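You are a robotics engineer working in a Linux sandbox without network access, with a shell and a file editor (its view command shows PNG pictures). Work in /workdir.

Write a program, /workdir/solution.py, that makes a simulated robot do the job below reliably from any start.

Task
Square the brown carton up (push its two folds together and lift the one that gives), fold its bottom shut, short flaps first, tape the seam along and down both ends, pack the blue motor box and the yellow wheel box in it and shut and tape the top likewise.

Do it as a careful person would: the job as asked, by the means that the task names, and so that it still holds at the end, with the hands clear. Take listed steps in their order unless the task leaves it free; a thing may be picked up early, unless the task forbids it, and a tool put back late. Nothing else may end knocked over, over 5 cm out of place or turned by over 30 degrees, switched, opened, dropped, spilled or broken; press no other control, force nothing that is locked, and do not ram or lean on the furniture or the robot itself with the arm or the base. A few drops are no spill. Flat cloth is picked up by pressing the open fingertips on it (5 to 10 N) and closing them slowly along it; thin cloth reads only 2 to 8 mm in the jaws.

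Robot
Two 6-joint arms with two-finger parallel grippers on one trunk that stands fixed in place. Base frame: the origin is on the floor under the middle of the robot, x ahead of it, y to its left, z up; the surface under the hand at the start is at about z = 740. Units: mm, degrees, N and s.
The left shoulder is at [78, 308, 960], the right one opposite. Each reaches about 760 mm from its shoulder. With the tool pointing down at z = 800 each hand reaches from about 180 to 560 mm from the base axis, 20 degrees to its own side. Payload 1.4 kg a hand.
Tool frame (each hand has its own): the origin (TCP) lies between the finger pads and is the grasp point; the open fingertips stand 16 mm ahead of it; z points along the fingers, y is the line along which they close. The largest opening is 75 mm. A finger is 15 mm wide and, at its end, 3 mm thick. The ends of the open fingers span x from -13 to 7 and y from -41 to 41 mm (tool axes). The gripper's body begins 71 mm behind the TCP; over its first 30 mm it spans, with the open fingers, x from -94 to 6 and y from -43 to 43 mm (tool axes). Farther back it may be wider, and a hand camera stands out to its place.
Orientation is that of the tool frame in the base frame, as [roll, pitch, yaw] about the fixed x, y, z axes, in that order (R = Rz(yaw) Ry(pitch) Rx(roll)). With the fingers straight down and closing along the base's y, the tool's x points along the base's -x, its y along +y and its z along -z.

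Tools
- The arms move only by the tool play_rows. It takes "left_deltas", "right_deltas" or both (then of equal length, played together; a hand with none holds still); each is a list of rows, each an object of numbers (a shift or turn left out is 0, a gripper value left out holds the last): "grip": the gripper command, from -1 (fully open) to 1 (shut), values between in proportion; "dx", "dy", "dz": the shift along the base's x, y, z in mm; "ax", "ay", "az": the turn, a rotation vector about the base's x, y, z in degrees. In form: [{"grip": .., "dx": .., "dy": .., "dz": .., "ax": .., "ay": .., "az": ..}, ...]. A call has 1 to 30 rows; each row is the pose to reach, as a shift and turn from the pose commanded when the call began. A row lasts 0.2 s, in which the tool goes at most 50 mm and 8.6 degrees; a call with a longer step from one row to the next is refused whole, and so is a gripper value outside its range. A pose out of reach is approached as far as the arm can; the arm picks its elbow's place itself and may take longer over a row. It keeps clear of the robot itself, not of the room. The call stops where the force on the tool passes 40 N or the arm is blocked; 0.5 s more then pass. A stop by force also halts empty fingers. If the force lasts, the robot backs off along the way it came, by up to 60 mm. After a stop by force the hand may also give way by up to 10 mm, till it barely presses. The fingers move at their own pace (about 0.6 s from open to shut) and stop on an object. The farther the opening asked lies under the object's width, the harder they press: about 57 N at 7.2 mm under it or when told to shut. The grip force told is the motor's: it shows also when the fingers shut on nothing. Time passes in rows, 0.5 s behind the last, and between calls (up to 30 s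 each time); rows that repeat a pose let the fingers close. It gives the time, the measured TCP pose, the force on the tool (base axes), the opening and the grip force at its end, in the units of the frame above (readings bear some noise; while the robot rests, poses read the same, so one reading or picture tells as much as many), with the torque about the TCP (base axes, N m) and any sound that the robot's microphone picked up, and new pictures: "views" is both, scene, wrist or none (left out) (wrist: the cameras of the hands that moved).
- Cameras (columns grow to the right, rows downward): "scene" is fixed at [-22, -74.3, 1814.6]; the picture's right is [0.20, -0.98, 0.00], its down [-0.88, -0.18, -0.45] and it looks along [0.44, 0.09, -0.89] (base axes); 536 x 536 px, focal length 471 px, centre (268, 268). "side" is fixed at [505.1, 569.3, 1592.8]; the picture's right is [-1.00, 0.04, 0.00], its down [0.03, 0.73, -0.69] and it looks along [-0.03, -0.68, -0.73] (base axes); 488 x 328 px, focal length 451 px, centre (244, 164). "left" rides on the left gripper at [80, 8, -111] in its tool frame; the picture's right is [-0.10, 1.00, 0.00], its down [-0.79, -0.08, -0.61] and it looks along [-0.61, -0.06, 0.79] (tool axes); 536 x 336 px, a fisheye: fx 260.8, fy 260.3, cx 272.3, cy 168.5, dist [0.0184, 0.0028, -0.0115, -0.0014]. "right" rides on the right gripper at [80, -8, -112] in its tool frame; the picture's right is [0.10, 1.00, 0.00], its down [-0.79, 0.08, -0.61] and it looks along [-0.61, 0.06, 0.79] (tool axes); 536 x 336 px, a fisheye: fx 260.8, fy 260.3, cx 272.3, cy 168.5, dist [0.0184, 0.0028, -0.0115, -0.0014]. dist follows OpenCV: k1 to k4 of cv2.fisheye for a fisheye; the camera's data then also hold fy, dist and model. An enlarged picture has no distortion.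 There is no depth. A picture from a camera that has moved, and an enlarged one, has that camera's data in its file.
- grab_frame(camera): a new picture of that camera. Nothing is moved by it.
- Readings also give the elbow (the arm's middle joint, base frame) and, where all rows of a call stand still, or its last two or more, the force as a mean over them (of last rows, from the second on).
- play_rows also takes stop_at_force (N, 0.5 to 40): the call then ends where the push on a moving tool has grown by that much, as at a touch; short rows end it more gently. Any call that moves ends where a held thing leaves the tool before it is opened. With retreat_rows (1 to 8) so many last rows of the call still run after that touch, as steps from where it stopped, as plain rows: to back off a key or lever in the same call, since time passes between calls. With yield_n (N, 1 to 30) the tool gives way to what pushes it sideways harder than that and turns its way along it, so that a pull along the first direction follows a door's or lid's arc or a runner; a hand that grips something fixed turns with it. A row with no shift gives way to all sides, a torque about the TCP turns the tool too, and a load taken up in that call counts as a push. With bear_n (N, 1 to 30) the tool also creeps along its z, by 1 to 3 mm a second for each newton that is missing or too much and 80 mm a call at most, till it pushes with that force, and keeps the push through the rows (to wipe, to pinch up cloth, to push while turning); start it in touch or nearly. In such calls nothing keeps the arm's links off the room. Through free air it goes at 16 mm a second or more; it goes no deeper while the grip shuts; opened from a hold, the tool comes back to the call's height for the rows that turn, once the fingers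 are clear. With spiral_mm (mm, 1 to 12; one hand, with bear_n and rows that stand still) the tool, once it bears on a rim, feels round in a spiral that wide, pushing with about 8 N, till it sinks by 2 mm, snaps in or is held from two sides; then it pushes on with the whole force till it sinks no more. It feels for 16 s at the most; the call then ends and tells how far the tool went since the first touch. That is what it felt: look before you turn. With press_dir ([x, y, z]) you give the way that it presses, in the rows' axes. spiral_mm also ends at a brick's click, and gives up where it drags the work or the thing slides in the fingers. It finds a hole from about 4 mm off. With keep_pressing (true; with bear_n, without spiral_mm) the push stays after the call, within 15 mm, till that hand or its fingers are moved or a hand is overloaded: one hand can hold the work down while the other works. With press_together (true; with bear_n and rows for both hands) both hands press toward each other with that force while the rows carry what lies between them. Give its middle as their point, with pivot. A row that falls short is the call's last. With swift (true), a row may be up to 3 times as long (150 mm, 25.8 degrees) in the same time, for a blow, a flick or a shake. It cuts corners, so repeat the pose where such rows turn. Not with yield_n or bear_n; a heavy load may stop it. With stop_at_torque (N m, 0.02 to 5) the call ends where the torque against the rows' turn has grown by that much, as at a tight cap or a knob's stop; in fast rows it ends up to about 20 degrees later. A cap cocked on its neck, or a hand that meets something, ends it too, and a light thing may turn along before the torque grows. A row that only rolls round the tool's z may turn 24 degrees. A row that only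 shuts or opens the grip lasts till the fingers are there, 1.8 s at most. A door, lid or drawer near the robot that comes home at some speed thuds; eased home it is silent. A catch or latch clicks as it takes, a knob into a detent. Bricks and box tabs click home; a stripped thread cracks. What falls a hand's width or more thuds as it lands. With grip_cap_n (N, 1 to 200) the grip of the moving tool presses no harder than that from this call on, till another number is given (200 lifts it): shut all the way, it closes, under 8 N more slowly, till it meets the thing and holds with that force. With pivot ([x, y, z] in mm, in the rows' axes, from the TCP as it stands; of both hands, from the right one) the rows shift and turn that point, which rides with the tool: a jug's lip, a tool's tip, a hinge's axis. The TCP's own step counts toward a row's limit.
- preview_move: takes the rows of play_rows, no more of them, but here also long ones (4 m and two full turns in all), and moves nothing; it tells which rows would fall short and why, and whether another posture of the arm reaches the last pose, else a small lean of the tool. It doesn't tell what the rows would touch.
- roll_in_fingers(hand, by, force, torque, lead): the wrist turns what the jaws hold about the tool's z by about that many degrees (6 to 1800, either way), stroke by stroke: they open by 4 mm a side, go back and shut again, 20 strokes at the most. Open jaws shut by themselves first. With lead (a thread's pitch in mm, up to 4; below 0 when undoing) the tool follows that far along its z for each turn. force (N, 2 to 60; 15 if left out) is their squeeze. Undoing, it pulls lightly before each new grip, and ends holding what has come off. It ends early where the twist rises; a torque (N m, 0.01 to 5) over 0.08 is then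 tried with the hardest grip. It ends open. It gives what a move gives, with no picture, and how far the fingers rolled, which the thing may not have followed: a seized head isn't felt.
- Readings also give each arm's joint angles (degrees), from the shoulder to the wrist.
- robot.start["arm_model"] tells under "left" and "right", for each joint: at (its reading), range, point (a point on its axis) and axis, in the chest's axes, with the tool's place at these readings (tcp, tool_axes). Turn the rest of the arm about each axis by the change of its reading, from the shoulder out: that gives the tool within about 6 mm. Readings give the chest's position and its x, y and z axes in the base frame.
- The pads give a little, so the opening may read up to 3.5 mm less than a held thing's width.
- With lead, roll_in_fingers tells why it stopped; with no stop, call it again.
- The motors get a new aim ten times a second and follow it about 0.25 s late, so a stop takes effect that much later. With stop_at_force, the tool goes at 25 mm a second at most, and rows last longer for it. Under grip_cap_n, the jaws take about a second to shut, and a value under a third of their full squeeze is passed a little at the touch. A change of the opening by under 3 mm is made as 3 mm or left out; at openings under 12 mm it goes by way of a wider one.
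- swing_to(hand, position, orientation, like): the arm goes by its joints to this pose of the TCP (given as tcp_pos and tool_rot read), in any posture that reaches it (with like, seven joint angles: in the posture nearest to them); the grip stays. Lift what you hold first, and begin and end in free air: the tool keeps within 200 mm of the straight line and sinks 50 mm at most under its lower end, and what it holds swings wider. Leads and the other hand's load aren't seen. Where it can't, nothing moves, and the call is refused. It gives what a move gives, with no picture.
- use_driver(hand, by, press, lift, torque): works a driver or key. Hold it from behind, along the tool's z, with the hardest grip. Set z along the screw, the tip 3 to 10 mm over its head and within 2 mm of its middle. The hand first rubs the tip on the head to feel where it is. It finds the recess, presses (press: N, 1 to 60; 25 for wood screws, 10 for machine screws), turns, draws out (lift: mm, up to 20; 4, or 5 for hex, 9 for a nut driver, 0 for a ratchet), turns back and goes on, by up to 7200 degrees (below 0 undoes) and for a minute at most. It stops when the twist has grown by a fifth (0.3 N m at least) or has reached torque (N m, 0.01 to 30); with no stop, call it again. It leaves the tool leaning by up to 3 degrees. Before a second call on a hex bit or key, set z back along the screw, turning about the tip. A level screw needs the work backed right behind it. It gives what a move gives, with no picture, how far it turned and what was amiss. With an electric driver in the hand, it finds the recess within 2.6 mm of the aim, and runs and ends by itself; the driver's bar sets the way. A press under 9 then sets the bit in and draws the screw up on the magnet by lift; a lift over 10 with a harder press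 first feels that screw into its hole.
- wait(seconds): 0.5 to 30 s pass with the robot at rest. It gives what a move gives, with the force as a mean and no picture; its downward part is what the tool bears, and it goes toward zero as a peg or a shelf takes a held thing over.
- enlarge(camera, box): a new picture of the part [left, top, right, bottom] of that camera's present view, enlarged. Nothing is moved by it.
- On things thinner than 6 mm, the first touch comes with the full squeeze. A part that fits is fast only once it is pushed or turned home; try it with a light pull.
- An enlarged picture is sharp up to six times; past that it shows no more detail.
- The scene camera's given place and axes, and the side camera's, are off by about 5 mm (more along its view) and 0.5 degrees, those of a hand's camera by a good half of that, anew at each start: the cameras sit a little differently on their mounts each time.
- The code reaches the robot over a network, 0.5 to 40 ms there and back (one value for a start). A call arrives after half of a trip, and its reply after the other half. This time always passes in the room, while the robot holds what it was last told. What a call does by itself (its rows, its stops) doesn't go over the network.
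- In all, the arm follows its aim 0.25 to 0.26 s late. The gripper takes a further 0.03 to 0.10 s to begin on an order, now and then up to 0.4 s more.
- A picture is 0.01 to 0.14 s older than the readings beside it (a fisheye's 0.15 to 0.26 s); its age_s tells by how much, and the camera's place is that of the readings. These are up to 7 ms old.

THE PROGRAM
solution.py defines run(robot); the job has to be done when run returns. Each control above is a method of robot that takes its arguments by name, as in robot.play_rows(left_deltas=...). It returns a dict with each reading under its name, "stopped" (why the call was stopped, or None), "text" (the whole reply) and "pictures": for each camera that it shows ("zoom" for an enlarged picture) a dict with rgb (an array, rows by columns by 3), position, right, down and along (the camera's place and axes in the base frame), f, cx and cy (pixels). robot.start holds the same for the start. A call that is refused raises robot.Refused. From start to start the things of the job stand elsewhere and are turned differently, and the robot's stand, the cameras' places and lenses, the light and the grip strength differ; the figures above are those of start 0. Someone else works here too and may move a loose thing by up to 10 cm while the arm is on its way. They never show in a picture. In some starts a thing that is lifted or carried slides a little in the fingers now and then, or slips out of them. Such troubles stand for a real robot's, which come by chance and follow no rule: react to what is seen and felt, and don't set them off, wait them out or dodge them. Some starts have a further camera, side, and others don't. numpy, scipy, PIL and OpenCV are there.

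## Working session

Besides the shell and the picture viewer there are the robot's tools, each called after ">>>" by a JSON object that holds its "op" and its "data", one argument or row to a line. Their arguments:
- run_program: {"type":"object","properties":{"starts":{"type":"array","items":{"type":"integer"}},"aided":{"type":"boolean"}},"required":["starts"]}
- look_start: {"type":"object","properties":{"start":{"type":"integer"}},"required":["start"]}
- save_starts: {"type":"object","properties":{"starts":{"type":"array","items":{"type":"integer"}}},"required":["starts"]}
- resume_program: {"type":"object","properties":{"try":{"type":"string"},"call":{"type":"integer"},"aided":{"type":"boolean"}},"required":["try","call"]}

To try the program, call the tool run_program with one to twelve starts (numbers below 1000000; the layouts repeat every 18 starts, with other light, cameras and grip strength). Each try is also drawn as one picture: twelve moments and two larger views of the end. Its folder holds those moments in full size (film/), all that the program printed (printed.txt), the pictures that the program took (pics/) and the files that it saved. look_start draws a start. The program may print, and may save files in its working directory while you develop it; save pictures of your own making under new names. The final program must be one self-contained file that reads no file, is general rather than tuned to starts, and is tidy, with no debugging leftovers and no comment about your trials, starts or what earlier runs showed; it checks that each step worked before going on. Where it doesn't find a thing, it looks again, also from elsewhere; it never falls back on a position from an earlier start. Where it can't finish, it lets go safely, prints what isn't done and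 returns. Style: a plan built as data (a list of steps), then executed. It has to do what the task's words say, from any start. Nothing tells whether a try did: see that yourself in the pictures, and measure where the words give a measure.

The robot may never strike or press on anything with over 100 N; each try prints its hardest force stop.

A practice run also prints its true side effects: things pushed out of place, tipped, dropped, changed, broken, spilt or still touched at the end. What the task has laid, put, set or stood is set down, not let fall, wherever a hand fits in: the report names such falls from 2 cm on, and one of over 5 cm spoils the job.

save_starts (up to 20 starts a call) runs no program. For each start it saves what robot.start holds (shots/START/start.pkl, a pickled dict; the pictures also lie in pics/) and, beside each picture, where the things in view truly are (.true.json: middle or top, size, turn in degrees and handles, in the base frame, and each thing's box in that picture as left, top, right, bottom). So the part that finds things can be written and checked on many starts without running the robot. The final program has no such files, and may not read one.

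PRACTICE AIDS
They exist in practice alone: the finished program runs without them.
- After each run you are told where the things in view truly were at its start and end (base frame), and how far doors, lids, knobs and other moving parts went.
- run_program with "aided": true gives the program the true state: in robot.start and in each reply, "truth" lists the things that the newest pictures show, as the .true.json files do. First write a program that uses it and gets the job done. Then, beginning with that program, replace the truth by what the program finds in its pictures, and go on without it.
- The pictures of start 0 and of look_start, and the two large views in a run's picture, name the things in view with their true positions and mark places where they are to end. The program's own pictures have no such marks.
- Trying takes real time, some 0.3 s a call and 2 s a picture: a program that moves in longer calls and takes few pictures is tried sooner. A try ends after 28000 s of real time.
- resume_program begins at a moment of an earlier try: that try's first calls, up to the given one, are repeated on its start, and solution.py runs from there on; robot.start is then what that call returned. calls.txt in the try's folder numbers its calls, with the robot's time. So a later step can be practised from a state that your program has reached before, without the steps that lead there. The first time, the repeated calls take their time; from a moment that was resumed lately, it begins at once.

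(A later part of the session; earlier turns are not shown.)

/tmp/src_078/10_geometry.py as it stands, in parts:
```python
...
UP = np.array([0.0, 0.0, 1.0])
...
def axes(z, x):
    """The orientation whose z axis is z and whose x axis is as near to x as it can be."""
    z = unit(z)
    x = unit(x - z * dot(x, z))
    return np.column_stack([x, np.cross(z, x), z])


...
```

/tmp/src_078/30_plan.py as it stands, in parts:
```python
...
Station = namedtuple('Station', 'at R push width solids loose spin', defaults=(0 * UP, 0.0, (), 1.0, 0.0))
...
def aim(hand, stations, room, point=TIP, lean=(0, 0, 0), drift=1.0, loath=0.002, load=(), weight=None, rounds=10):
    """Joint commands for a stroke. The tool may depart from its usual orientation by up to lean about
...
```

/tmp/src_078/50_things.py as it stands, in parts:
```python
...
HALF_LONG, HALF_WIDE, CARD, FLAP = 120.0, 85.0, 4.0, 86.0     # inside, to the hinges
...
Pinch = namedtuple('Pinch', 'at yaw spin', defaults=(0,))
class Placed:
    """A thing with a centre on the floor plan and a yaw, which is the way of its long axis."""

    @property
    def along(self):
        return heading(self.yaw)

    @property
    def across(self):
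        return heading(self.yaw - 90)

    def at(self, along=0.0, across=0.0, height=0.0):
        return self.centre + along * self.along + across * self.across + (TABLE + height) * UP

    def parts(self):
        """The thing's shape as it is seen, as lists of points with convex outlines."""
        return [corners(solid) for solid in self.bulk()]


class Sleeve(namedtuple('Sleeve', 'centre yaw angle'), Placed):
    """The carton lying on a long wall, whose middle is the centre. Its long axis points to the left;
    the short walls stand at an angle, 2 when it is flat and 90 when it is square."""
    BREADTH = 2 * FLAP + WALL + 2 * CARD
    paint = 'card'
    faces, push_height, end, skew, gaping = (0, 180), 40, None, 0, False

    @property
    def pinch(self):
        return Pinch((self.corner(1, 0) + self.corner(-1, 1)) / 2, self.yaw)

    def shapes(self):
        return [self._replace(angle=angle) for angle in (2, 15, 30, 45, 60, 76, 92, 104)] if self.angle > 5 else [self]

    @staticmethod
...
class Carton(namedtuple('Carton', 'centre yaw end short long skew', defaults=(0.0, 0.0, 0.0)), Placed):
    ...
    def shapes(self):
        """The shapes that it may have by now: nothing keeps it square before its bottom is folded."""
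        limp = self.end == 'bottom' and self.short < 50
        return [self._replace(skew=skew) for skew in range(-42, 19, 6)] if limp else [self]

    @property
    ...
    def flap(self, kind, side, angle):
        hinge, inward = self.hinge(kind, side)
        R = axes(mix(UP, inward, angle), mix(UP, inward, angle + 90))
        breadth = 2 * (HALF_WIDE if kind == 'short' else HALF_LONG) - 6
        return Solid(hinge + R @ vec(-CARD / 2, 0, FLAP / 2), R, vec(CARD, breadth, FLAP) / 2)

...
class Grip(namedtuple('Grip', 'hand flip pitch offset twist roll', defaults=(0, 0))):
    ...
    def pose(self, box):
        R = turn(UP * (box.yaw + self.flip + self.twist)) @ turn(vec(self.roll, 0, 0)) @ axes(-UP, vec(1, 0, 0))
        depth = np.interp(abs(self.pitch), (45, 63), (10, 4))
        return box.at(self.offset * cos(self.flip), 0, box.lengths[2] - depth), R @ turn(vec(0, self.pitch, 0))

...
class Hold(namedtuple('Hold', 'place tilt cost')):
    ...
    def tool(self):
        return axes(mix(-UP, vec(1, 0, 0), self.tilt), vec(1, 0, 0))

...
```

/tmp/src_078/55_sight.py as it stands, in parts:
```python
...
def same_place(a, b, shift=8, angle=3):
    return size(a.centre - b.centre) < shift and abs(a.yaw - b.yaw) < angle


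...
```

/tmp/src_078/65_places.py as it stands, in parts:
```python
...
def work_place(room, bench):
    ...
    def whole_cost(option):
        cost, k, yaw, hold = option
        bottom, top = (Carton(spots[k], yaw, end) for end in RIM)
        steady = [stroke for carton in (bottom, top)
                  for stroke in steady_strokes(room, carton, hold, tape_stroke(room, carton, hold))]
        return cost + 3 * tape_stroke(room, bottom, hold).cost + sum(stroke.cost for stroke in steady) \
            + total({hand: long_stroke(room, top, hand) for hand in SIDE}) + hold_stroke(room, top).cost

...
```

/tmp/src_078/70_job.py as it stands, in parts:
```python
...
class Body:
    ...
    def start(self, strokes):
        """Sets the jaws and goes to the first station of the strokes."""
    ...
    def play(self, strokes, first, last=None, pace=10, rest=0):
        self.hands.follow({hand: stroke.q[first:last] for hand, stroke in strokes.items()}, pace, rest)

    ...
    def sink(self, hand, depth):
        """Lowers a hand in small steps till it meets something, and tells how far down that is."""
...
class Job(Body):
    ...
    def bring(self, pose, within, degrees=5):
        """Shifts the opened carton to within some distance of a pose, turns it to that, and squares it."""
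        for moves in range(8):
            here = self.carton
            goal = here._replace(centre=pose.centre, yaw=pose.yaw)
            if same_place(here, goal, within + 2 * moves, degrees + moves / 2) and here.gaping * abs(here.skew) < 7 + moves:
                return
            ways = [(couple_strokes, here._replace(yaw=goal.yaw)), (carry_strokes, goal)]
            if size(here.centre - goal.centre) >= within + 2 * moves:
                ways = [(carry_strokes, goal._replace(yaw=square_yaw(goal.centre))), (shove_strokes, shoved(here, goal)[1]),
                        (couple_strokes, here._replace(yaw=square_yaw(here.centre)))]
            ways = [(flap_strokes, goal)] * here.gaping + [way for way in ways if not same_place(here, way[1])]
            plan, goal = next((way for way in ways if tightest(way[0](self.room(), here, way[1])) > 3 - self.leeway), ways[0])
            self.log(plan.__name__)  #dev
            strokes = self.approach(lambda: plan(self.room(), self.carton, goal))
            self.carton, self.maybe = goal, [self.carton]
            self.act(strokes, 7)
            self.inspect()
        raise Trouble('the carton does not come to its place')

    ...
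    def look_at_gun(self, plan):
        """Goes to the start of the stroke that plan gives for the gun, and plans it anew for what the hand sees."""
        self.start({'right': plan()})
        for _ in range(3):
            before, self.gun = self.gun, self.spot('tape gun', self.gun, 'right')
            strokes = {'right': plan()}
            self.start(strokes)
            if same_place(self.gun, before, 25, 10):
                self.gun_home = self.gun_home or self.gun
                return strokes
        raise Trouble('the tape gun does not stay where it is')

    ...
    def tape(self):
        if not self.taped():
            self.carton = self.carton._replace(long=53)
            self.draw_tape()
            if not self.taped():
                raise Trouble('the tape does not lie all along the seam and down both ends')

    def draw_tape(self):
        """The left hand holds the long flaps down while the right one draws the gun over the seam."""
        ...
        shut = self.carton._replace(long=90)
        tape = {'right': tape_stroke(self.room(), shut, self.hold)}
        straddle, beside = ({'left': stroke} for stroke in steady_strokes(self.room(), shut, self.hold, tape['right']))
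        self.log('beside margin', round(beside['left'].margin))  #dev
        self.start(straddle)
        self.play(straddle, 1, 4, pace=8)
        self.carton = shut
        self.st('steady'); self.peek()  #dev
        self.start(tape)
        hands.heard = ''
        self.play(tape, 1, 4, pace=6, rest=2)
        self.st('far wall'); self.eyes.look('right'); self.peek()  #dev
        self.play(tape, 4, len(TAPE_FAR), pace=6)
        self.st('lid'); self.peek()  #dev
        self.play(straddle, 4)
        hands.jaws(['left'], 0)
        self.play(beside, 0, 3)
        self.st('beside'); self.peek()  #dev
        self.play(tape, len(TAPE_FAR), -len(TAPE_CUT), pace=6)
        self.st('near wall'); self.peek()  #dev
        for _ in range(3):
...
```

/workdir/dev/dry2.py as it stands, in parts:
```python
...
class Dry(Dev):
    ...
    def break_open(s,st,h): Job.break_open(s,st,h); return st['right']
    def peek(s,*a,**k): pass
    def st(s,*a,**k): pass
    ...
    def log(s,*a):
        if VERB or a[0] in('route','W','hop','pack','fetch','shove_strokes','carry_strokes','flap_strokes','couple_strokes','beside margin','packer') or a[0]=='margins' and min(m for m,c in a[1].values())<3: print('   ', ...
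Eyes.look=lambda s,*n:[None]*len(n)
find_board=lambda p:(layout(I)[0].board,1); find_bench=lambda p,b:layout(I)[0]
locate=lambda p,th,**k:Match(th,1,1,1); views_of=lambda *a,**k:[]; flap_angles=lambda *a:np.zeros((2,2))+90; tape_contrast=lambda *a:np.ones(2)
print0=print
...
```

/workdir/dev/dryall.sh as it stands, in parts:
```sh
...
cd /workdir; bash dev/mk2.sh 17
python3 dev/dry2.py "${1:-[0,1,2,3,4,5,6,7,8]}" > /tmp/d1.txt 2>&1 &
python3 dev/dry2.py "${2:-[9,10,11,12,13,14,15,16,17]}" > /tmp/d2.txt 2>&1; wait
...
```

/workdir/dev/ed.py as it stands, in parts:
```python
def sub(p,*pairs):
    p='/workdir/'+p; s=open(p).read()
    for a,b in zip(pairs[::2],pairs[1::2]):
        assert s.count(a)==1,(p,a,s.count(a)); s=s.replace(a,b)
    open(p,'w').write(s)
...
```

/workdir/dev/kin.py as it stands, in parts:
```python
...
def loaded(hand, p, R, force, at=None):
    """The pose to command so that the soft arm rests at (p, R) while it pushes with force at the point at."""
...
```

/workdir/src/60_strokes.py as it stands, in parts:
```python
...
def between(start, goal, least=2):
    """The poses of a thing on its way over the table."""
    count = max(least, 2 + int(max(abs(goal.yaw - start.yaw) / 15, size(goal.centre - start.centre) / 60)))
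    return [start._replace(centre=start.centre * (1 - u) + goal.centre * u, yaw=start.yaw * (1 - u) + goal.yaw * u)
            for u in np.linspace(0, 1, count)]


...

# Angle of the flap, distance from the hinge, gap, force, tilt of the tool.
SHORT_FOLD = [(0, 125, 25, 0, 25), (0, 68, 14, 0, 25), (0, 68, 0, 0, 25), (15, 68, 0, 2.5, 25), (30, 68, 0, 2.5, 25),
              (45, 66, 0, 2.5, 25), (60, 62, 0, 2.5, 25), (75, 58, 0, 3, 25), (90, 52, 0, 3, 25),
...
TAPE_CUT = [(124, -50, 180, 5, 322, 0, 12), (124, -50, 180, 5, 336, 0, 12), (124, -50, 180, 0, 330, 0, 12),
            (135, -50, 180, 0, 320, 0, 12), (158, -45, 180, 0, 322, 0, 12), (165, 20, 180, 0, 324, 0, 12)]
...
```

```bash
cd /workdir; cat src/65_places.py; for r in 072_start{39,41,53,55,60,67,47}; do echo == $r; grep -E "^\[|_strokes|beside margin| W " runs/$r/log.txt | tr '\n' ' ' | sed 's/  */ /g; s/_strokes//g' | sed -E 's/\[[0-9]+\] ([0-9]+) [a-z ]+t=[0-9]+/|\1/g' | cut -c1-500; echo; done
```

```text
# ------------------------------------------------------------------------------------------- places
# Where the work is done, chosen so that both arms reach it and have room.

def radius(hand, at):
    return size((at - MOUNT[hand]) * FLAT)


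def outline(solids):
    """Points all over the floor plan of some blocks."""
    spread = np.array([(x / 6, y / 4, 0) for x in range(-6, 7) for y in range(-4, 5)
                       if abs(x) == 6 or abs(y) == 4 or x % 3 == y % 2 == 0])
    return np.vstack([centre + (spread * half) @ R.T for centre, R, half in solids])


def elbow_room(sleeve):
    """The patch of table that squaring the carton up takes."""
    return block(sleeve.at(-HALF_WIDE), sleeve.yaw, 2 * (HALF_LONG + HALF_WIDE + 65), sleeve.BREADTH + 40, 300)


def work_patches(work, upright):
    """The patches of table that turning the carton and holding it by its ends take."""
    return [block(work + UP * TABLE, yaw, 440, 185, 300) for yaw in (0, 45, 90, 135)] \
        + [block(upright.at(), upright.yaw, 480, 230, 300)]


def in_the_way(thing, solids, gap=0):
    return distance(outline(thing.bulk()), solids).min() < gap


def cramped(room, bench, spots):
    """A cost for standing the carton too near the table's edge, the leaflet or the robot."""
    return 0.06 * over(135, bench.inset(spots)) + 0.3 * over(170, distance(spots + TABLE * UP, bench.board.bulk())) \
        + 0.1 * over(210, distance(spots + 900 * UP, room))


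def work_place(room, bench):
    """The centre at which the carton is to stand, its yaw for taping, and the hold on the gun."""
    spots = lattice(vec(450, -70, 0), 150, 12)
    rough = cramped(room, bench, spots) + 0.004 * over(radius('left', spots), 510) + 0.01 * over(radius('right', spots), 465)
    options = []
    for k in np.flatnonzero(rough < rough.min() + 50):
        for skew, hold in itertools.product((-4, 0, 4, 8), HOLDS):
            yaw = bearing(MOUNT['left'] - spots[k]) + skew
            cost = rough[k] + hold.cost + 0.3 * (skew - 4) ** 2 + 3 * tape_stroke(room, Carton(spots[k], yaw, 'top'), hold).cost
            options.append((cost, k, yaw, hold))

    def whole_cost(option):
        cost, k, yaw, hold = option
        bottom, top = (Carton(spots[k], yaw, end) for end in RIM)
        steady = [stroke for carton in (bottom, top)
                  for stroke in steady_strokes(room, carton, hold, tape_stroke(room, carton, hold))]
        return cost + 3 * tape_stroke(room, bottom, hold).cost + sum(stroke.cost for stroke in steady) \
            + total({hand: long_stroke(room, top, hand) for hand in SIDE}) + hold_stroke(room, top).cost

    _, k, yaw, hold = min(sorted(options)[:40:2], key=whole_cost)
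    return spots[k], yaw, hold


def packing_place(room, bench, work, hand):
    """The nearest place to the work place at which a hand reaches into the carton."""
    spots = lattice(work, 200, 8)
    return spots[np.argmin(size(spots - work) + 0.2 * over(radius(hand, spots), 455) + cramped(room, bench, spots))]


def turning_place(room, work, upright):
    """Where the carton is to stand, at the work place or near it, so that the wrists can swing it round."""
    def cost(carton):
        return total(flip_strokes(room, carton, upright)) + 0.5 * size(carton.centre - work)

    return min((squarely(at, 'bottom') for at in lattice(work, 40, 40)), key=cost)


def opening_place(room, bench, work, flat, boxes):
    """Where the flat carton is to lie while it is squared up and lifted."""
    options = []
    for centre in lattice(work + vec(0, 60, 0), 180, 15):
        for skew in (-8, -4, 0, 4):
            sleeve = flat._replace(centre=centre, yaw=square_yaw(centre) + skew)
            left, right = sleeve.corner(1, 0), sleeve.corner(-1, 1)
            cost = 0.1 * skew ** 2 + 0.0004 * size(centre - work) ** 2 + 0.0002 * size(centre - flat.centre) ** 2 \
                + 0.05 * over(60, bench.margin(left)) + 0.05 * over(105, bench.inset(centre)) \
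                + 0.01 * over(radius('left', left), 590) + 0.02 * over(330, radius('right', right)) \
                + 0.01 * over(390, centre[0]) + 0.15 * shortfall(distance(outline(sleeve.bulk()), room).min() - 8, 22) \
                + 0.02 * over(110, distance(right + 40 * UP, room)) \
                + 25 * sum(in_the_way(box, [elbow_room(sleeve)]) for box in boxes)
            options.append((cost, len(options), sleeve))
    return min((cost + anvil_stroke(room, sleeve).cost + raise_stroke(room, sleeve).cost
                + total(stand_strokes(room, sleeve._replace(angle=90), squarely(work, 'bottom'))), k, sleeve)
               for cost, k, sleeve in sorted(options)[:60:4])[2]


def gun_place(room, bench, work, gun, hold):
    """A place near the gun's own at which it lies so that the right hand can pick it up for taping."""
    options = []
    for hub in lattice(gun.place(HUB), 160, 40):
        for skew in (65, 80, 95, 110):
            yaw = bearing(hub - MOUNT['right']) + skew
            goal = Gun(hub - turn(UP * yaw) @ HUB, yaw)
            way = outline([solid for pose in between(gun, goal) for solid in pose.bulk()])
            cost = 0.0004 * size(hub - gun.place(HUB) * FLAT) ** 2 + 0.002 * (yaw - gun.yaw) ** 2 \
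                + 0.05 * over(90, bench.margin(hub)) + 0.1 * over(25, distance(way, room).min()) \
                + 0.02 * over(240, size((outline(goal.bulk()) - work) * FLAT).min()) \
                + 0.01 * over(290, radius('right', goal.place(hold.grip))) + 0.01 * over(radius('right', hub), 430)
            options.append((cost, len(options), goal))
    options = [(cost + gun_stroke(room, goal, hold).cost, k, goal) for cost, k, goal in sorted(options)[:60]]
    return min((cost + drag_stroke(room, gun, goal).cost, k, goal) for cost, k, goal in sorted(options)[:8])[2]


def packing_grips(room, carton, hand, box, first):
    """The holds with which a box can be lowered into the carton, each with its stroke."""
    grips = [Grip(hand, 0, pitch, offset) for pitch in (0, -8, 8, 16) for offset in (0, -14, 14)]
    options = [(grip, pack_stroke(room, carton, box, grip, first)) for grip in grips]
    return [(grip, stroke) for grip, stroke in options if stroke.margin > -3]


def best_packing(room, box, options, least=4):
    """The best of these holds for the box as it lies: its cost, the hold, and its two strokes."""
    plans = [(grip, grasp_stroke(room, box, grip), pack) for held, pack in options
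             for grip in (held, held._replace(flip=180))]
    return min(((grip.cost + grasp.cost + pack.cost, grip, grasp, pack) for grip, grasp, pack in plans
                if grasp.margin > least), key=lambda plan: plan[0], default=None)


def free_spots(room, bench):
    spots = lattice(vec(350, -100, 0), 750, 25)
    return spots[(bench.margin(spots) > 55) & (distance(spots + UP * (TABLE + 5), room) > 65)]


def waiting_cost(room, bench, needed, hand, spots):
    """How ill spots suit a box that waits to be packed by a hand."""
    low = spots + UP * (TABLE + 25)
    return 0.01 * over(radius(hand, spots), 430) + 0.02 * over(260, radius(hand, spots)) \
        + 150 * (distance(low, needed) < 55) + 0.02 * over(90, np.maximum(distance(low, needed), 55)) \
        + 0.02 * over(100, distance(low, room)) + 0.02 * over(170, distance(low, TRUNK)) \
        + 0.02 * over(80, bench.margin(spots))


def grasps(room, box, hand):
    """The best few holds that a hand has on a box, each with its cost."""
    grips = [Grip(hand, flip, pitch, offset, *skew) for flip in (0, 180)
             for pitch in (-63, -59, *range(-54, 55, 9), 59, 63) for offset in ((0,) if abs(pitch) < 50 else (0, -24, 24))
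             for skew in ((0, 0), (14, 0), (-14, 0), (0, 14), (0, -14))]
    strokes = ((grip, grasp_stroke(room, box, grip)) for grip in grips)
    return sorted((grip.cost + stroke.cost, grip) for grip, stroke in strokes if stroke.margin > 4)[:3]


def hops(room, box, hand, spots, costs, packer):
    """Ways for a hand to move a box to one of some spots: cost, hold and goal, the best first."""
    plans = []
    for cost, grip in grasps(room, box, hand):
        for k in np.argsort(costs + 0.1 * over(radius(hand, spots), 450 + 4 * abs(grip.pitch)))[:32:2]:
            for skew in range(0, 360, 20):
                goal = box._replace(centre=spots[k], yaw=bearing(spots[k] - MOUNT[packer]) + skew)
                lay = grasp_stroke(room, goal, grip)
                if lay.margin > 4:
                    plans.append((costs[k] + cost + lay.cost + 30 * sin(skew) ** 2, grip, goal))
    return sorted(plans, key=lambda plan: plan[0])


def best_hop(room, bench, carton, box, needed, packer, packings):
    """The move that takes a box off the needed patches to where the packing hand can pack it. If only the other
    hand reaches the box, that one hands it over, on the table or on the flat carton."""
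    flat = isinstance(carton, Sleeve)
    spots = free_spots(room + carton.bulk(), bench)
    spots = spots[size(spots - box.centre) > 40]
    room = room if flat else room + carton.bulk()
    plans = hops(room, box, packer, spots, waiting_cost(room, bench, needed, packer, spots)
                 + 0.01 * size(spots - box.centre), packer)
    fitting = (plan for gap in (12, 4) for plan in plans[:150]
               if not in_the_way(plan[2], needed, gap) and best_packing(room, plan[2], packings, gap))
    if not plans:
        spots = np.vstack([spots] + [carton.at(along, across, carton.thickness(along) - 2 - TABLE) for along in
                                     range(-230, 61, 29) for across in range(-75, 76, 25) if flat])
        plans = hops(room, box, OTHER[packer], spots, 0.003 * over(radius(packer, spots), 450) + spots[:, 2], packer)
        fitting = (plan for plan in plans[:40:4] if grasps(room, plan[2], packer))
    return next(itertools.chain(fitting, plans), None)


== 072_start39
|0 |1 |2 W [ 396. -148.] 131 -80 O [351. 92.] 101 left [364. -44.] |3 |4 |5 |6 |7 flap |8 couple couple |9 beside margin 24 |10 couple |11 |12 |13 flap |14 couple shove shove couple shove couple shove couple |15 beside margin 16 beside margin 15 beside margin 15 |16 [865] end t=1833 

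== 072_start41
|0 |1 |2 W [468. -52.] 139 -38 O [438. -37.] 77 right [452. -60.] |3 |4 |5 |6 |7 |8 couple |9 beside margin 12 |10 couple |11 |12 |13 flap |14 couple |15 beside margin 23 |16 [629] end t=1332 

== 072_start53
|0 |1 |2 W [456. -64.] 137 -38 O [366. 56.] 97 left [400. -8.] |3 |4 |5 |6 |7 flap |8 couple |9 beside margin 11 |10 couple |11 |12 |13 flap |14 couple |15 beside margin 24 |16 [582] end t=1248 

== 072_start55
|0 |1 |2 W [ 504. -148.] 139 -38 O [ 444. -178.] 67 right [ 496. -156.] |3 |4 |5 |6 |7 strokes = self.approach(lambda: short(self.room(), self.carton)) strokes = self.approach(lambda: short(self.room(), self.carton)) |8 couple |9 beside margin 23 |10 couple |11 |12 |13 |14 couple |15 beside margin 24 |16 [635] end t=1311 

== 072_start60
|0 |1 |2 W [ 504. -136.] 140 -38 O [ 474. -166.] 69 right [ 496. -160.] |3 |4 |5 |6 |7 |8 couple |9 beside margin 22 |10 couple |11 |12 |13 flap |14 couple |15 beside margin 25 |16 [578] end t=1205 

== 072_start67
|0 |1 |2 W [420. -76.] 138 -80 O [375. 74.] 95 left [380. -28.] |3 |4 |5 |6 |7 carry |8 couple |9 beside margin 15 beside margin 18 |10 couple carry |11 |12 |13 flap |14 couple shove shove couple shove couple |15 beside margin 8 |16 [721] end t=1500 

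== 072_start47
|0 |1 |2 W [468. -16.] 146 -38 O [468. 119.] 103 right [436. -40.] |3 |4 |5 |6 |7 flap |8 couple |9 beside margin 24 |10 couple |11 |12 |13 flap |14 couple |15 beside margin 23 beside margin 25 beside margin 24 |16 
```

```bash
cd /workdir; python3 - <<'E'
import sys; sys.path.insert(0,'dev')
from ed import *
sub('src/60_strokes.py','''# Angle of the flap, distance from the hinge, gap, force, tilt of the tool.
''','''def wing_strokes(room, carton, goal):
    """One hand grips an upright long flap, and so turns and shifts the carton however it is loaded."""
    moves = [(carton, 85, 50), (carton, 30, 50), (carton, 0, 50), *((pose, 1.5, 0) for pose in between(carton, goal)),
             (goal, 0, 0), (goal, 30, 50), (goal, 85, 50)]

    def station(side, shift, flip, pose, rise, width):
        hinge, inward = pose.hinge('long', side)
        return Station(hinge - CARD / 2 * inward + (FLAP - 14 + rise) * UP + shift * pose.along,
                       axes(-UP, flip * pose.along), width=width, solids=[pose.flap('short', end, pose.short) for end in (1, -1)])

    return min(({hand: aim(hand, [station(*hold, *move) for move in moves], room, 0 * UP, lean=(0, 35, 0), drift=0, rounds=4)}
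                for hand in SIDE for hold in itertools.product((1, -1), (0, -45, 45), (1, -1))), key=total)


# Angle of the flap, distance from the hinge, gap, force, tilt of the tool.
''')
sub('src/50_things.py','''    faces, push_height, end, skew, gaping = (0, 180), 40, None, 0, False
''','''    faces, push_height, end, skew, gaping, winged = (0, 180), 40, None, 0, False, False
''','''    @property
    def pinch(self):
        return Pinch(self.centre + UP''','''    @property
    def limp(self):
        """Nothing keeps it square before its bottom is folded."""
        return self.end == 'bottom' and self.short < 50

    @property
    def winged(self):
        """Whether it can be led by a long flap."""
        return self.long < 20 and not self.limp

    @property
    def pinch(self):
        return Pinch(self.centre + UP''','''        """The shapes that it may have by now: nothing keeps it square before its bottom is folded."""
        limp = self.end == 'bottom' and self.short < 50
        return [self._replace(skew=skew) for skew in range(-42, 19, 6)] if limp else [self]
''','''        """The shapes that it may have by now."""
        return [self._replace(skew=skew) for skew in range(-42, 19, 6)] if self.limp else [self]
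''')
sub('src/70_job.py','''            ways = [(flap_strokes, goal)] * here.gaping + [way for way in ways if not same_place(here, way[1])]
''','''            ways = [(flap_strokes, goal)] * here.gaping + [(wing_strokes, goal)] * (here.winged and (moves > 0 or here.end == 'top')) \\
                + [way for way in ways if not same_place(here, way[1])]
''','''            self.carton = self.carton._replace(long=53)
            self.draw_tape()
''','''            self.bring(self.carton._replace(centre=self.work, yaw=self.tape_yaw), 45, 12)
            self.carton = self.carton._replace(long=53)
            self.draw_tape()
''','''        for _ in range(3):
            self.play(tape, -len(TAPE_CUT), -3, pace=6)
''','''        hands.heard = ''
        for _ in range(3):
            self.play(tape, -len(TAPE_CUT), -3, pace=6)
''','''        self.start(tape)
        hands.heard = ''
''','''        self.start(tape)
        hands.heard = ''  #dev
''')
sub('dev/dry2.py',"tape_contrast=lambda *a:np.ones(2)","tape_seen=lambda *a:np.ones(12,bool)","'flap_strokes',","'flap_strokes','wing_strokes',",
"    def peek(s,*a,**k): pass","    def sink(s,h,d): return 36 if d==36 else 18\n    def peek(s,*a,**k): pass")
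E
(bash dev/dryall.sh > /tmp/dry_all.txt 2>&1 &) ; grep -n "beside margin\| W " runs/072_start40/log.txt | head -5; for r in 47 50; do echo == $r; awk '/ 4 bring the flat/,/ 6 stand it/' runs/072_start$r/log.txt | cut -c1-190 | grep -v "^  File\|^    [a-z]\|^$\|line [0-9]" | head -70; done
```

```text
12:   W [ 348. -196.] 120 -80 O [333.  44.] 92 left [340. -60.]
65:   beside margin 12
93:   beside margin 14
170:   beside margin -19
198:   beside margin -23
== 47
[123] 4 bring the flat carton within reach t=301
  [127] carton [ 271. -121.] 51 [2] seen 0.67 share 0.97 ERR [-5. -3.] 1.5 w 2/- B 0/-/0/0 T 0/0/0/0 t0
  [133] still [ 270. -124.] 50 [2] seen 0.42 share 0.99 ERR [-6. -6.] 1.2 <<<
  [139] slide [2] |l p[256. -83. 765.] e[ 0. -1.  4.] F[0. 2. 7.] w0 
  [140] slide [2] |l p[256. -83. 765.] e[-1. -1.  4.] F[-1.  2.  7.] w0 
  [141] slide [3] |l p[288. -45. 764.] e[ -7. -10.   4.] F[ 0. -4.  7.] w0 
  [142] slide [2] |l p[321.  -3. 764.] e[-8. -8.  3.] F[ 0. -5.  6.] w0 
  [143] slide [4] |l p[358.  39. 763.] e[-5. -4.  3.] F[-1. -2.  3.] w0 
  [144] slide [5] |l p[392.  79. 762.] e[-2. -0.  3.] F[-2. -0.  3.] w0 
  [145] slide [2] |l p[421. 113. 761.] e[-4. -3.  3.] F[-5.  0.  3.] w0 
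  [146] slide [5] |l p[451. 152. 759.] e[-8. -5.  3.] F[-6. -1.  8.] w0 
  [147] slide [1] |l p[454. 155. 759.] e[-8. -4.  4.] F[-4. -2.  7.] w0 
  [148] slide [1] |l p[454. 155. 759.] e[-9. -4.  4.] F[-5. -1.  8.] w0 
  [155] carton [419.  63.] 48 [2] seen 0.96 share 0.97 ERR [-5. -2.] 0.8 w 2/2 B 0/0/0/0 T -/0/-/0 t0
  [166] slide [1] |l p[408.  99. 763.] e[-0. -0.  1.] F[ 1. -1.  3.] w0 
  [167] slide [0] |l p[409. 100. 762.] e[-0.  0.  3.] F[ 2. -1.  6.] w0 
  [168] slide [2] |l p[419. 114. 762.] e[-8. -6.  4.] F[-5. -0.  6.] w0 
  [169] slide [1] |l p[432. 129. 762.] e[-8. -6.  4.] F[ 2. -4.  7.] w0 
  [170] slide [1] |l p[445. 143. 762.] e[-8. -5.  4.] F[-4. -0.  5.] w0 
  [171] slide [2] |l p[456. 156. 761.] e[-9. -5.  4.] F[-2. -2.  6.] w0 
  [172] slide [1] |l p[456. 156. 761.] e[-10.  -5.   4.] F[-5. -0.  5.] w0 
  [173] slide [1] |l p[457. 158. 761.] e[-10.  -4.   4.] F[-5. -1.  6.] w0 
  [180] carton [459. 114.] 49 [2] seen 0.98 share 0.94 ERR [-6.  0.] 1.6 w 2/2 B 0/0/0/0 T -/0/-/0 t
  [191] slide [1] |l p[448. 151. 763.] e[ 0. -0.  2.] F[ 0. -0.  1.] w0 
  [192] slide [1] |l p[447. 151. 763.] e[-0. -0.  3.] F[0. 0. 2.] w0 
  [193] slide [6] |l p[457. 156. 762.] e[-6. -1.  3.] F[-1. -1.  3.] w0 
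  [194] slide [1] |l p[457. 157. 762.] e[-6. -2.  4.] F[ 4. -3.  6.] w0 
  [195] slide [1] |l p[457. 156. 762.] e[-6. -2.  4.] F[ 4. -3.  7.] w0 
  [196] slide [1] |l p[457. 156. 762.] e[-5. -2.  4.] F[ 4. -3.  7.] w0 
  [203] carton [464. 115.] 48 [2] seen 0.98 share 0.94 ERR [-6. -0.] 1.8 w 2/2 B 0/0/0/0 T -/0/-/0 t
  [214] slide [1] |l p[453. 152. 763.] e[ 0. -0.  2.] F[0. 0. 1.] w0 
  [215] slide [1] |l p[453. 153. 763.] e[-0.  0.  3.] F[-3.  1.  2.] w0 
  [216] slide [5] |l p[458. 159. 762.] e[-5. -2.  3.] F[ 0. -2.  2.] w0 
  [217] slide [2] |l p[458. 158. 762.] e[-6. -1.  4.] F[-4.  0.  4.] w0 
  [218] slide [1] |l p[457. 157. 762.] e[-6. -1.  4.] F[-1.  0.  4.] w0 
  [219] slide [1] |l p[457. 157. 762.] e[-6. -0.  4.] F[-4.  1.  6.] w0 
  [226] carton [466. 118.] 48 [2] seen 0.98 share 0.94 ERR [-7. -1.] 1.8 w 2/2 B 0/0/0/0 T -/0/-/0 t
  [237] slide [2] |l p[454. 155. 763.] e[-1. -0.  1.] F[ 5. -1.  1.] w0 
  [238] slide [1] |l p[454. 156. 762.] e[-2.  0.  3.] F[-4.  2.  4.] w0 
  [239] slide [3] |l p[458. 158. 762.] e[-10.  -2.   3.] F[-6.  0.  4.] w0 
  [240] slide [1] |l p[458. 158. 762.] e[-10.  -1.   4.] F[-5.  2.  5.] w0 
  [241] slide [1] |l p[458. 157. 762.] e[-10.  -1.   4.] F[-5.  1.  3.] w0 
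  [242] slide [0] |l p[458. 157. 762.] e[-10.  -1.   4.] F[ 2. -2.  6.] w0 
  [249] carton [469. 119.] 48 [2] seen 0.98 share 0.93 ERR [-7. -0.] 1.8 w 2/2 B 0/0/0/0 T -/0/-/0 t
  [260] slide [1] |l p[459. 156. 764.] e[ 1. -1.  3.] F[ 0. -1.  2.] w0 
  [261] slide [0] |l p[459. 157. 762.] e[ 1. -1.  2.] F[ 4. -2.  4.] w0 
  [262] slide [3] |l p[455. 156. 762.] e[11. -1.  4.] F[1. 0. 6.] w0 
  [263] slide [2] |l p[455. 156. 762.] e[10. -1.  4.] F[-2.  0.  8.] w0 
  [264] slide [2] |l p[456. 156. 762.] e[ 9. -1.  4.] F[-1.  1.  8.] w0 
  [265] slide [2] |l p[456. 157. 761.] e[ 8. -0.  4.] F[-1.  1.  8.] w0 
Could not bring the flat carton within reach: the flat carton does not slide.
    
                                       
TROUBLE in 4 : the flat carton does not slide
  [267] now |l p[456. 158. 811.] e[-0.  1. -1.] F[-8.  2.  0.] w0 |r p[ 269. -356. 1046.] e[-0.  0. -1.] F[ 0. -0. -0.] w75 
     x1 [481. 126.] 47 w 2/2 B 0/0/0/0 T 0/0/0/0 t
  [278] carton [468. 121.] 48 [2] seen 0.98 share 0.93 ERR [-7.  1.] 2.1 w 2/2 B 0/0/0/0 T -/0/-/0 t
  [282] carton [470. 121.] 48 [2] seen 0.98 share 0.93 ERR [-6.  1.] 1.8 w 2/2 B 0/0/0/0 T -/0/-/0 t
  [294] slide [2] |l p[457. 158. 763.] e[-1. -0.  2.] F[0. 1. 1.] w0 
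  [295] slide [2] |l p[457. 159. 762.] e[-2. -0.  3.] F[-4.  1.  2.] w0 
  [296] slide [3] |l p[456. 156. 762.] e[4. 4. 4.] F[5. 2. 6.] w0 
  [297] slide [2] |l p[456. 156. 762.] e[3. 4. 4.] F[5. 1. 5.] w0 
  [298] slide [1] |l p[456. 156. 762.] e[2. 4. 4.] F[-2.  2.  4.] w0 
  [299] slide [1] |l p[456. 156. 762.] e[1. 4. 4.] F[-3.  2.  6.] w0 
  [306] carton [467. 119.] 48 [2] seen 0.98 share 0.93 ERR [-8. -1.] 2.0 w 2/2 B 0/0/0/0 T -/0/-/0 t <<<
  [317] slide [0] |l p[456. 156. 764.] e[ 1. -0.  3.] F[0. 0. 1.] w0 
  [318] slide [1] |l p[456. 156. 763.] e[-0. -0.  3.] F[ 0. -1.  1.] w0 
  [319] slide [6] |l p[462. 159. 763.] e[-5. -1.  3.] F[ 3. -2.  2.] w0 
  [320] slide [5] |l p[462. 157. 762.] e[-2. -1.  4.] F[ 2. -0.  4.] w0 
  [321] slide [5] |l p[461. 156. 762.] e[ 1. -2.  4.] F[ 4. -2.  6.] w0 
== 50
[112] 4 bring the flat carton within reach t=274
  [116] carton [ 276. -177.] 45 [2] seen 0.71 share 0.97 ERR [-2.  1.] 0.9 w 2/- B 0/-/0/0 T 0/-/0/0 t0
  [128] slide [4] |l p[ 264. -134.  767.] e[ 1. -2.  7.] F[-1.  3. 10.] w0 
  [129] slide [3] |l p[ 265. -134.  767.] e[ 0. -0.  6.] F[-2.  4.  7.] w0 
  [130] slide [2] |l p[300. -94. 767.] e[ -4. -12.   6.] F[-0. -5.  5.] w0 
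  [131] slide [5] |l p[336. -41. 766.] e[-1. -5.  2.] F[ 1. -3.  2.] w0 
  [132] slide [1] |l p[368.  -1. 765.] e[-3. -5.  2.] F[ 1. -3.  1.] w0 
  [133] slide [4] |l p[405.  48. 762.] e[-1. -0.  1.] F[-2.  0. -0.] w0 
  [134] slide [2] |l p[440.  89. 759.] e[ 0. -1. -0.] F[-5.  2.  2.] w0 
  [135] slide [3] |l p[474. 134. 756.] e[ 1. -1.  0.] F[-4.  1.  1.] w0 
  [136] slide [2] |l p[474. 134. 755.] e[ 2. -2.  2.] F[ 4. -4.  5.] w0 
  [137] slide [2] |l p[474. 135. 755.] e[ 3. -2.  3.] F[ 5. -3.  8.] w0 
  [144] carton [334. -99.] 44 [2] seen 0.84 share 0.97 ERR [-1.  0.] -0.5 w 2/- B 0/-/0/0 T 0/0/0/0 t0
  [155] slide [2] |l p[323. -59. 766.] e[-0. -1.  5.] F[ 1. -2.  8.] w0 
  [156] slide [2] |l p[324. -59. 766.] e[-1.  1.  5.] F[-2.  3.  6.] w0 
  [157] slide [3] |l p[353. -23. 766.] e[-7. -9.  5.] F[ 0. -5.  6.] w0 
  [158] slide [3] |l p[386.  20. 765.] e[-5. -6.  3.] F[ 1. -4.  4.] w0 
  [159] slide [3] |l p[417.  59. 765.] e[-4. -4.  3.] F[ 1. -3.  4.] w0 
  [160] slide [3] |l p[447.  98. 764.] e[-2. -3.  3.] F[-5.  1.  2.] w0 
  [161] slide [2] |l p[474. 134. 763.] e[-4. -5.  3.] F[-4. -0.  3.] w0 
  [162] slide [1] |l p[474. 135. 762.] e[-4. -6.  4.] F[ 4. -4.  6.] w0 
  [163] slide [1] |l p[474. 135. 762.] e[-4. -6.  4.] F[-3. -1.  7.] w0 
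  [170] carton [424.  20.] 45 [2] seen 0.97 share 0.97 ERR [1. 1.] 0.0 w 2/2 B 0/0/0/0 T -/0/-/0 t
  [181] slide [0] |l p[415.  58. 765.] e[ 0. -1.  4.] F[ 2. -1.  6.] w0 
  [182] slide [0] |l p[415.  58. 766.] e[ 0. -1.  5.] F[ 3. -1.  7.] w0 
  [183] slide [3] |l p[429.  80. 765.] e[-6. -5.  4.] F[-0. -4.  5.] w0 
  [184] slide [2] |l p[444.  99. 766.] e[-6. -4.  4.] F[-5.  1.  5.] w0 
  [185] slide [0] |l p[459. 117. 765.] e[-6. -4.  4.] F[ 3. -3.  6.] w0 
  [186] slide [0] |l p[474. 136. 765.] e[-6. -4.  4.] F[ 0. -3.  6.] w0 
  [187] slide [0] |l p[474. 136. 764.] e[-6. -4.  4.] F[-5. -0.  6.] w0 
  [188] slide [0] |l p[474. 136. 764.] e[-7. -4.  4.] F[-5.  0.  6.] w0 
  [195] carton [463.  73.] 45 [2] seen 0.98 share 0.95 ERR [1. 0.] 0.5 w 2/2 B 0/0/0/0 T -/0/-/0 t
  [206] slide [1] |l p[453. 111. 766.] e[ 0. -0.  4.] F[1. 0. 6.] w0 
  [207] slide [1] |l p[453. 112. 765.] e[-0.  0.  4.] F[-3.  1.  6.] w0 
  [208] slide [2] |l p[463. 125. 765.] e[-8. -5.  4.] F[-6. -1.  5.] w0 
  [209] slide [2] |l p[473. 137. 765.] e[-9. -5.  4.] F[-6.  0.  6.] w0 
  [210] slide [2] |l p[473. 138. 765.] e[-9. -4.  5.] F[-6.  0.  5.] w0 
  [211] slide [1] |l p[473. 137. 765.] e[-10.  -3.   5.] F[-6.  0.  5.] w0 
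  [218] carton [478.  93.] 45 [2] seen 0.98 share 0.94 ERR [1. 0.] 0.3 w 2/2 B 0/0/0/0 T -/0/-/0 t
  [231] slide [5, 4] |l p[507. 177. 764.] e[ 2. -1.  6.] F[-3.  0.  7.] w0 |r p[370.  31. 772.] e[-0.  3.  9.] F[ 2.  0. 15.] w0 
  [232] slide [5, 4] |l p[508. 178. 764.] e[-1. -0.  5.] F[-5.  2.  6.] w0 |r p[371.  32. 773.] e[-2.  1.  7.] F[-3. -4. 10.] w0 
  [233] slide [9, 6] |l p[469. 193. 764.] e[22. -6.  7.] F[ 7. -2.  6.] w0 |r p[362.  26. 772.] e[13. 15.  7.] F[-0. -1. 10.] w0 
  [234] slide [8, 3] |l p[419. 203. 764.] e[12. -2.  3.] F[ 4. -1.  5.] w0 |r p[371.  10. 773.] e[-1. 14.  4.] F[-3.  2.  5.] w0 
  [235] slide [5, 5] |l p[416. 190. 764.] e[3. 2. 2.] F[1. 1. 4.] w0 |r p[411. -12. 773.] e[-5.  3.  3.] F[-3.  0.  3.] w0 
  [236] slide [13, 3] |l p[445. 171. 765.] e[-3.  4.  2.] F[-4.  2.  2.] w0 |r p[468. -26. 772.] e[-7.  1.  3.] F[-6. -2.  6.] w0 
  [237] slide [12, 3] |l p[444. 171. 764.] e[4. 2. 4.] F[ 4. -0.  5.] w0 |r p[468. -26. 772.] e[-8. -1.  4.] F[-5. -3.  8.] w0 
  [238] slide [11, 3] |l p[442. 172. 764.] e[11. -0.  5.] F[ 4. -1.  6.] w0 |r p[468. -25. 772.] e[-9. -2.  4.] F[-6. -4.  7.] w0 
  [246] carton [491. 106.] 87 [2] seen 0.99 share 0.93 ERR [6. 6.] 0.8 w 2/2 B 0/0/0/0 T 0/-/-/- t0 <<<
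  [258] slide [5, 1] |l p[524. 186. 763.] e[1. 0. 6.] F[-4.  1.  8.] w0 |r p[385.  -4. 771.] e[1. 2. 7.] F[ 0. -0. 12.] w0 
  [259] slide [5, 1] |l p[524. 187. 763.] e[-1.  1.  5.] F[-4.  2.  5.] w0 |r p[386.  -5. 771.] e[0. 1. 6.] F[-3. -2. 10.] w0 
  [260] slide [1, 3] |l p[501. 188. 763.] e[14.  0.  6.] F[ 4. -2.  8.] w0 |r p[372. -10. 771.] e[15. 10.  6.] F[5. 3. 9.] w0 
  [261] slide [2, 2] |l p[482. 188. 763.] e[11.  1.  5.] F[ 5. -2.  6.] w0 |r p[368. -19. 771.] e[12. 14.  5.] F[4. 4. 9.] w0 
  [262] slide [15, 0] |l p[499. 181. 765.] e[-3.  2.  1.] F[ 0. -1.  1.] w0 |r p[380. -26. 772.] e[-6.  5.  3.] F[-5. -1.  6.] w0 
  [263] slide [8, 3] |l p[507. 184. 764.] e[ 0. -1.  3.] F[-4.  1.  4.] w0 |r p[406. -36. 772.] e[-9. -0.  3.] F[-6. -1.  5.] w0 
  [264] slide [8, 3] |l p[506. 184. 764.] e[ 5. -2.  4.] F[ 4. -2.  5.] w0 |r p[406. -35. 771.] e[-10.  -2.   4.] F[2. 2. 8.] w0 
  [265] slide [7, 3] |l p[505. 184. 764.] e[ 9. -3.  5.] F[ 5. -2.  4.] w0 |r p[406. -35. 771.] e[-11.  -3.   4.] F[-6. -3.  7.] w0 
Could not bring the flat carton within reach: the flat carton does not slide.
    
                                       
TROUBLE in 4 : the flat carton does not slide
  [267] now |l p[505. 185. 813.] e[ 0.  1. -1.] F[-2.  1. -1.] w0 |r p[405. -35. 820.] e[-0.  0. -2.] F[ 0. -0. -0.] w0 
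     x1 [489.  98.] 100 w 2/- B 0/-/0/0 T 0/-/0/0 t0
  [279] carton [480.  96.] 100 [2] seen 0.98 share 0.93 ERR [4. 5.] 0.6 w 2/- B 0/0/0/0 T 0/-/-/- t0
  [283] carton [480.  95.] 100 [2] seen 0.98 share 0.93 ERR [4. 4.] 0.5 w 2/- B 0/0/0/0 T 0/-/-/- t0
[283] 5 square the carton up t=514
  [287] carton [480.  96.] 100 [2] seen 0.98 share 0.93 ERR [4. 5.] 0.3 w 2/- B 0/0/0/0 T 0/-/-/- t0
   margins {'l': (19, 7), 'r': (-3, 34)}
Could not square the carton up: the hands cannot reach there.
                                       
                                     'right': raise_stroke(self.room(), self.carton, force)})
```

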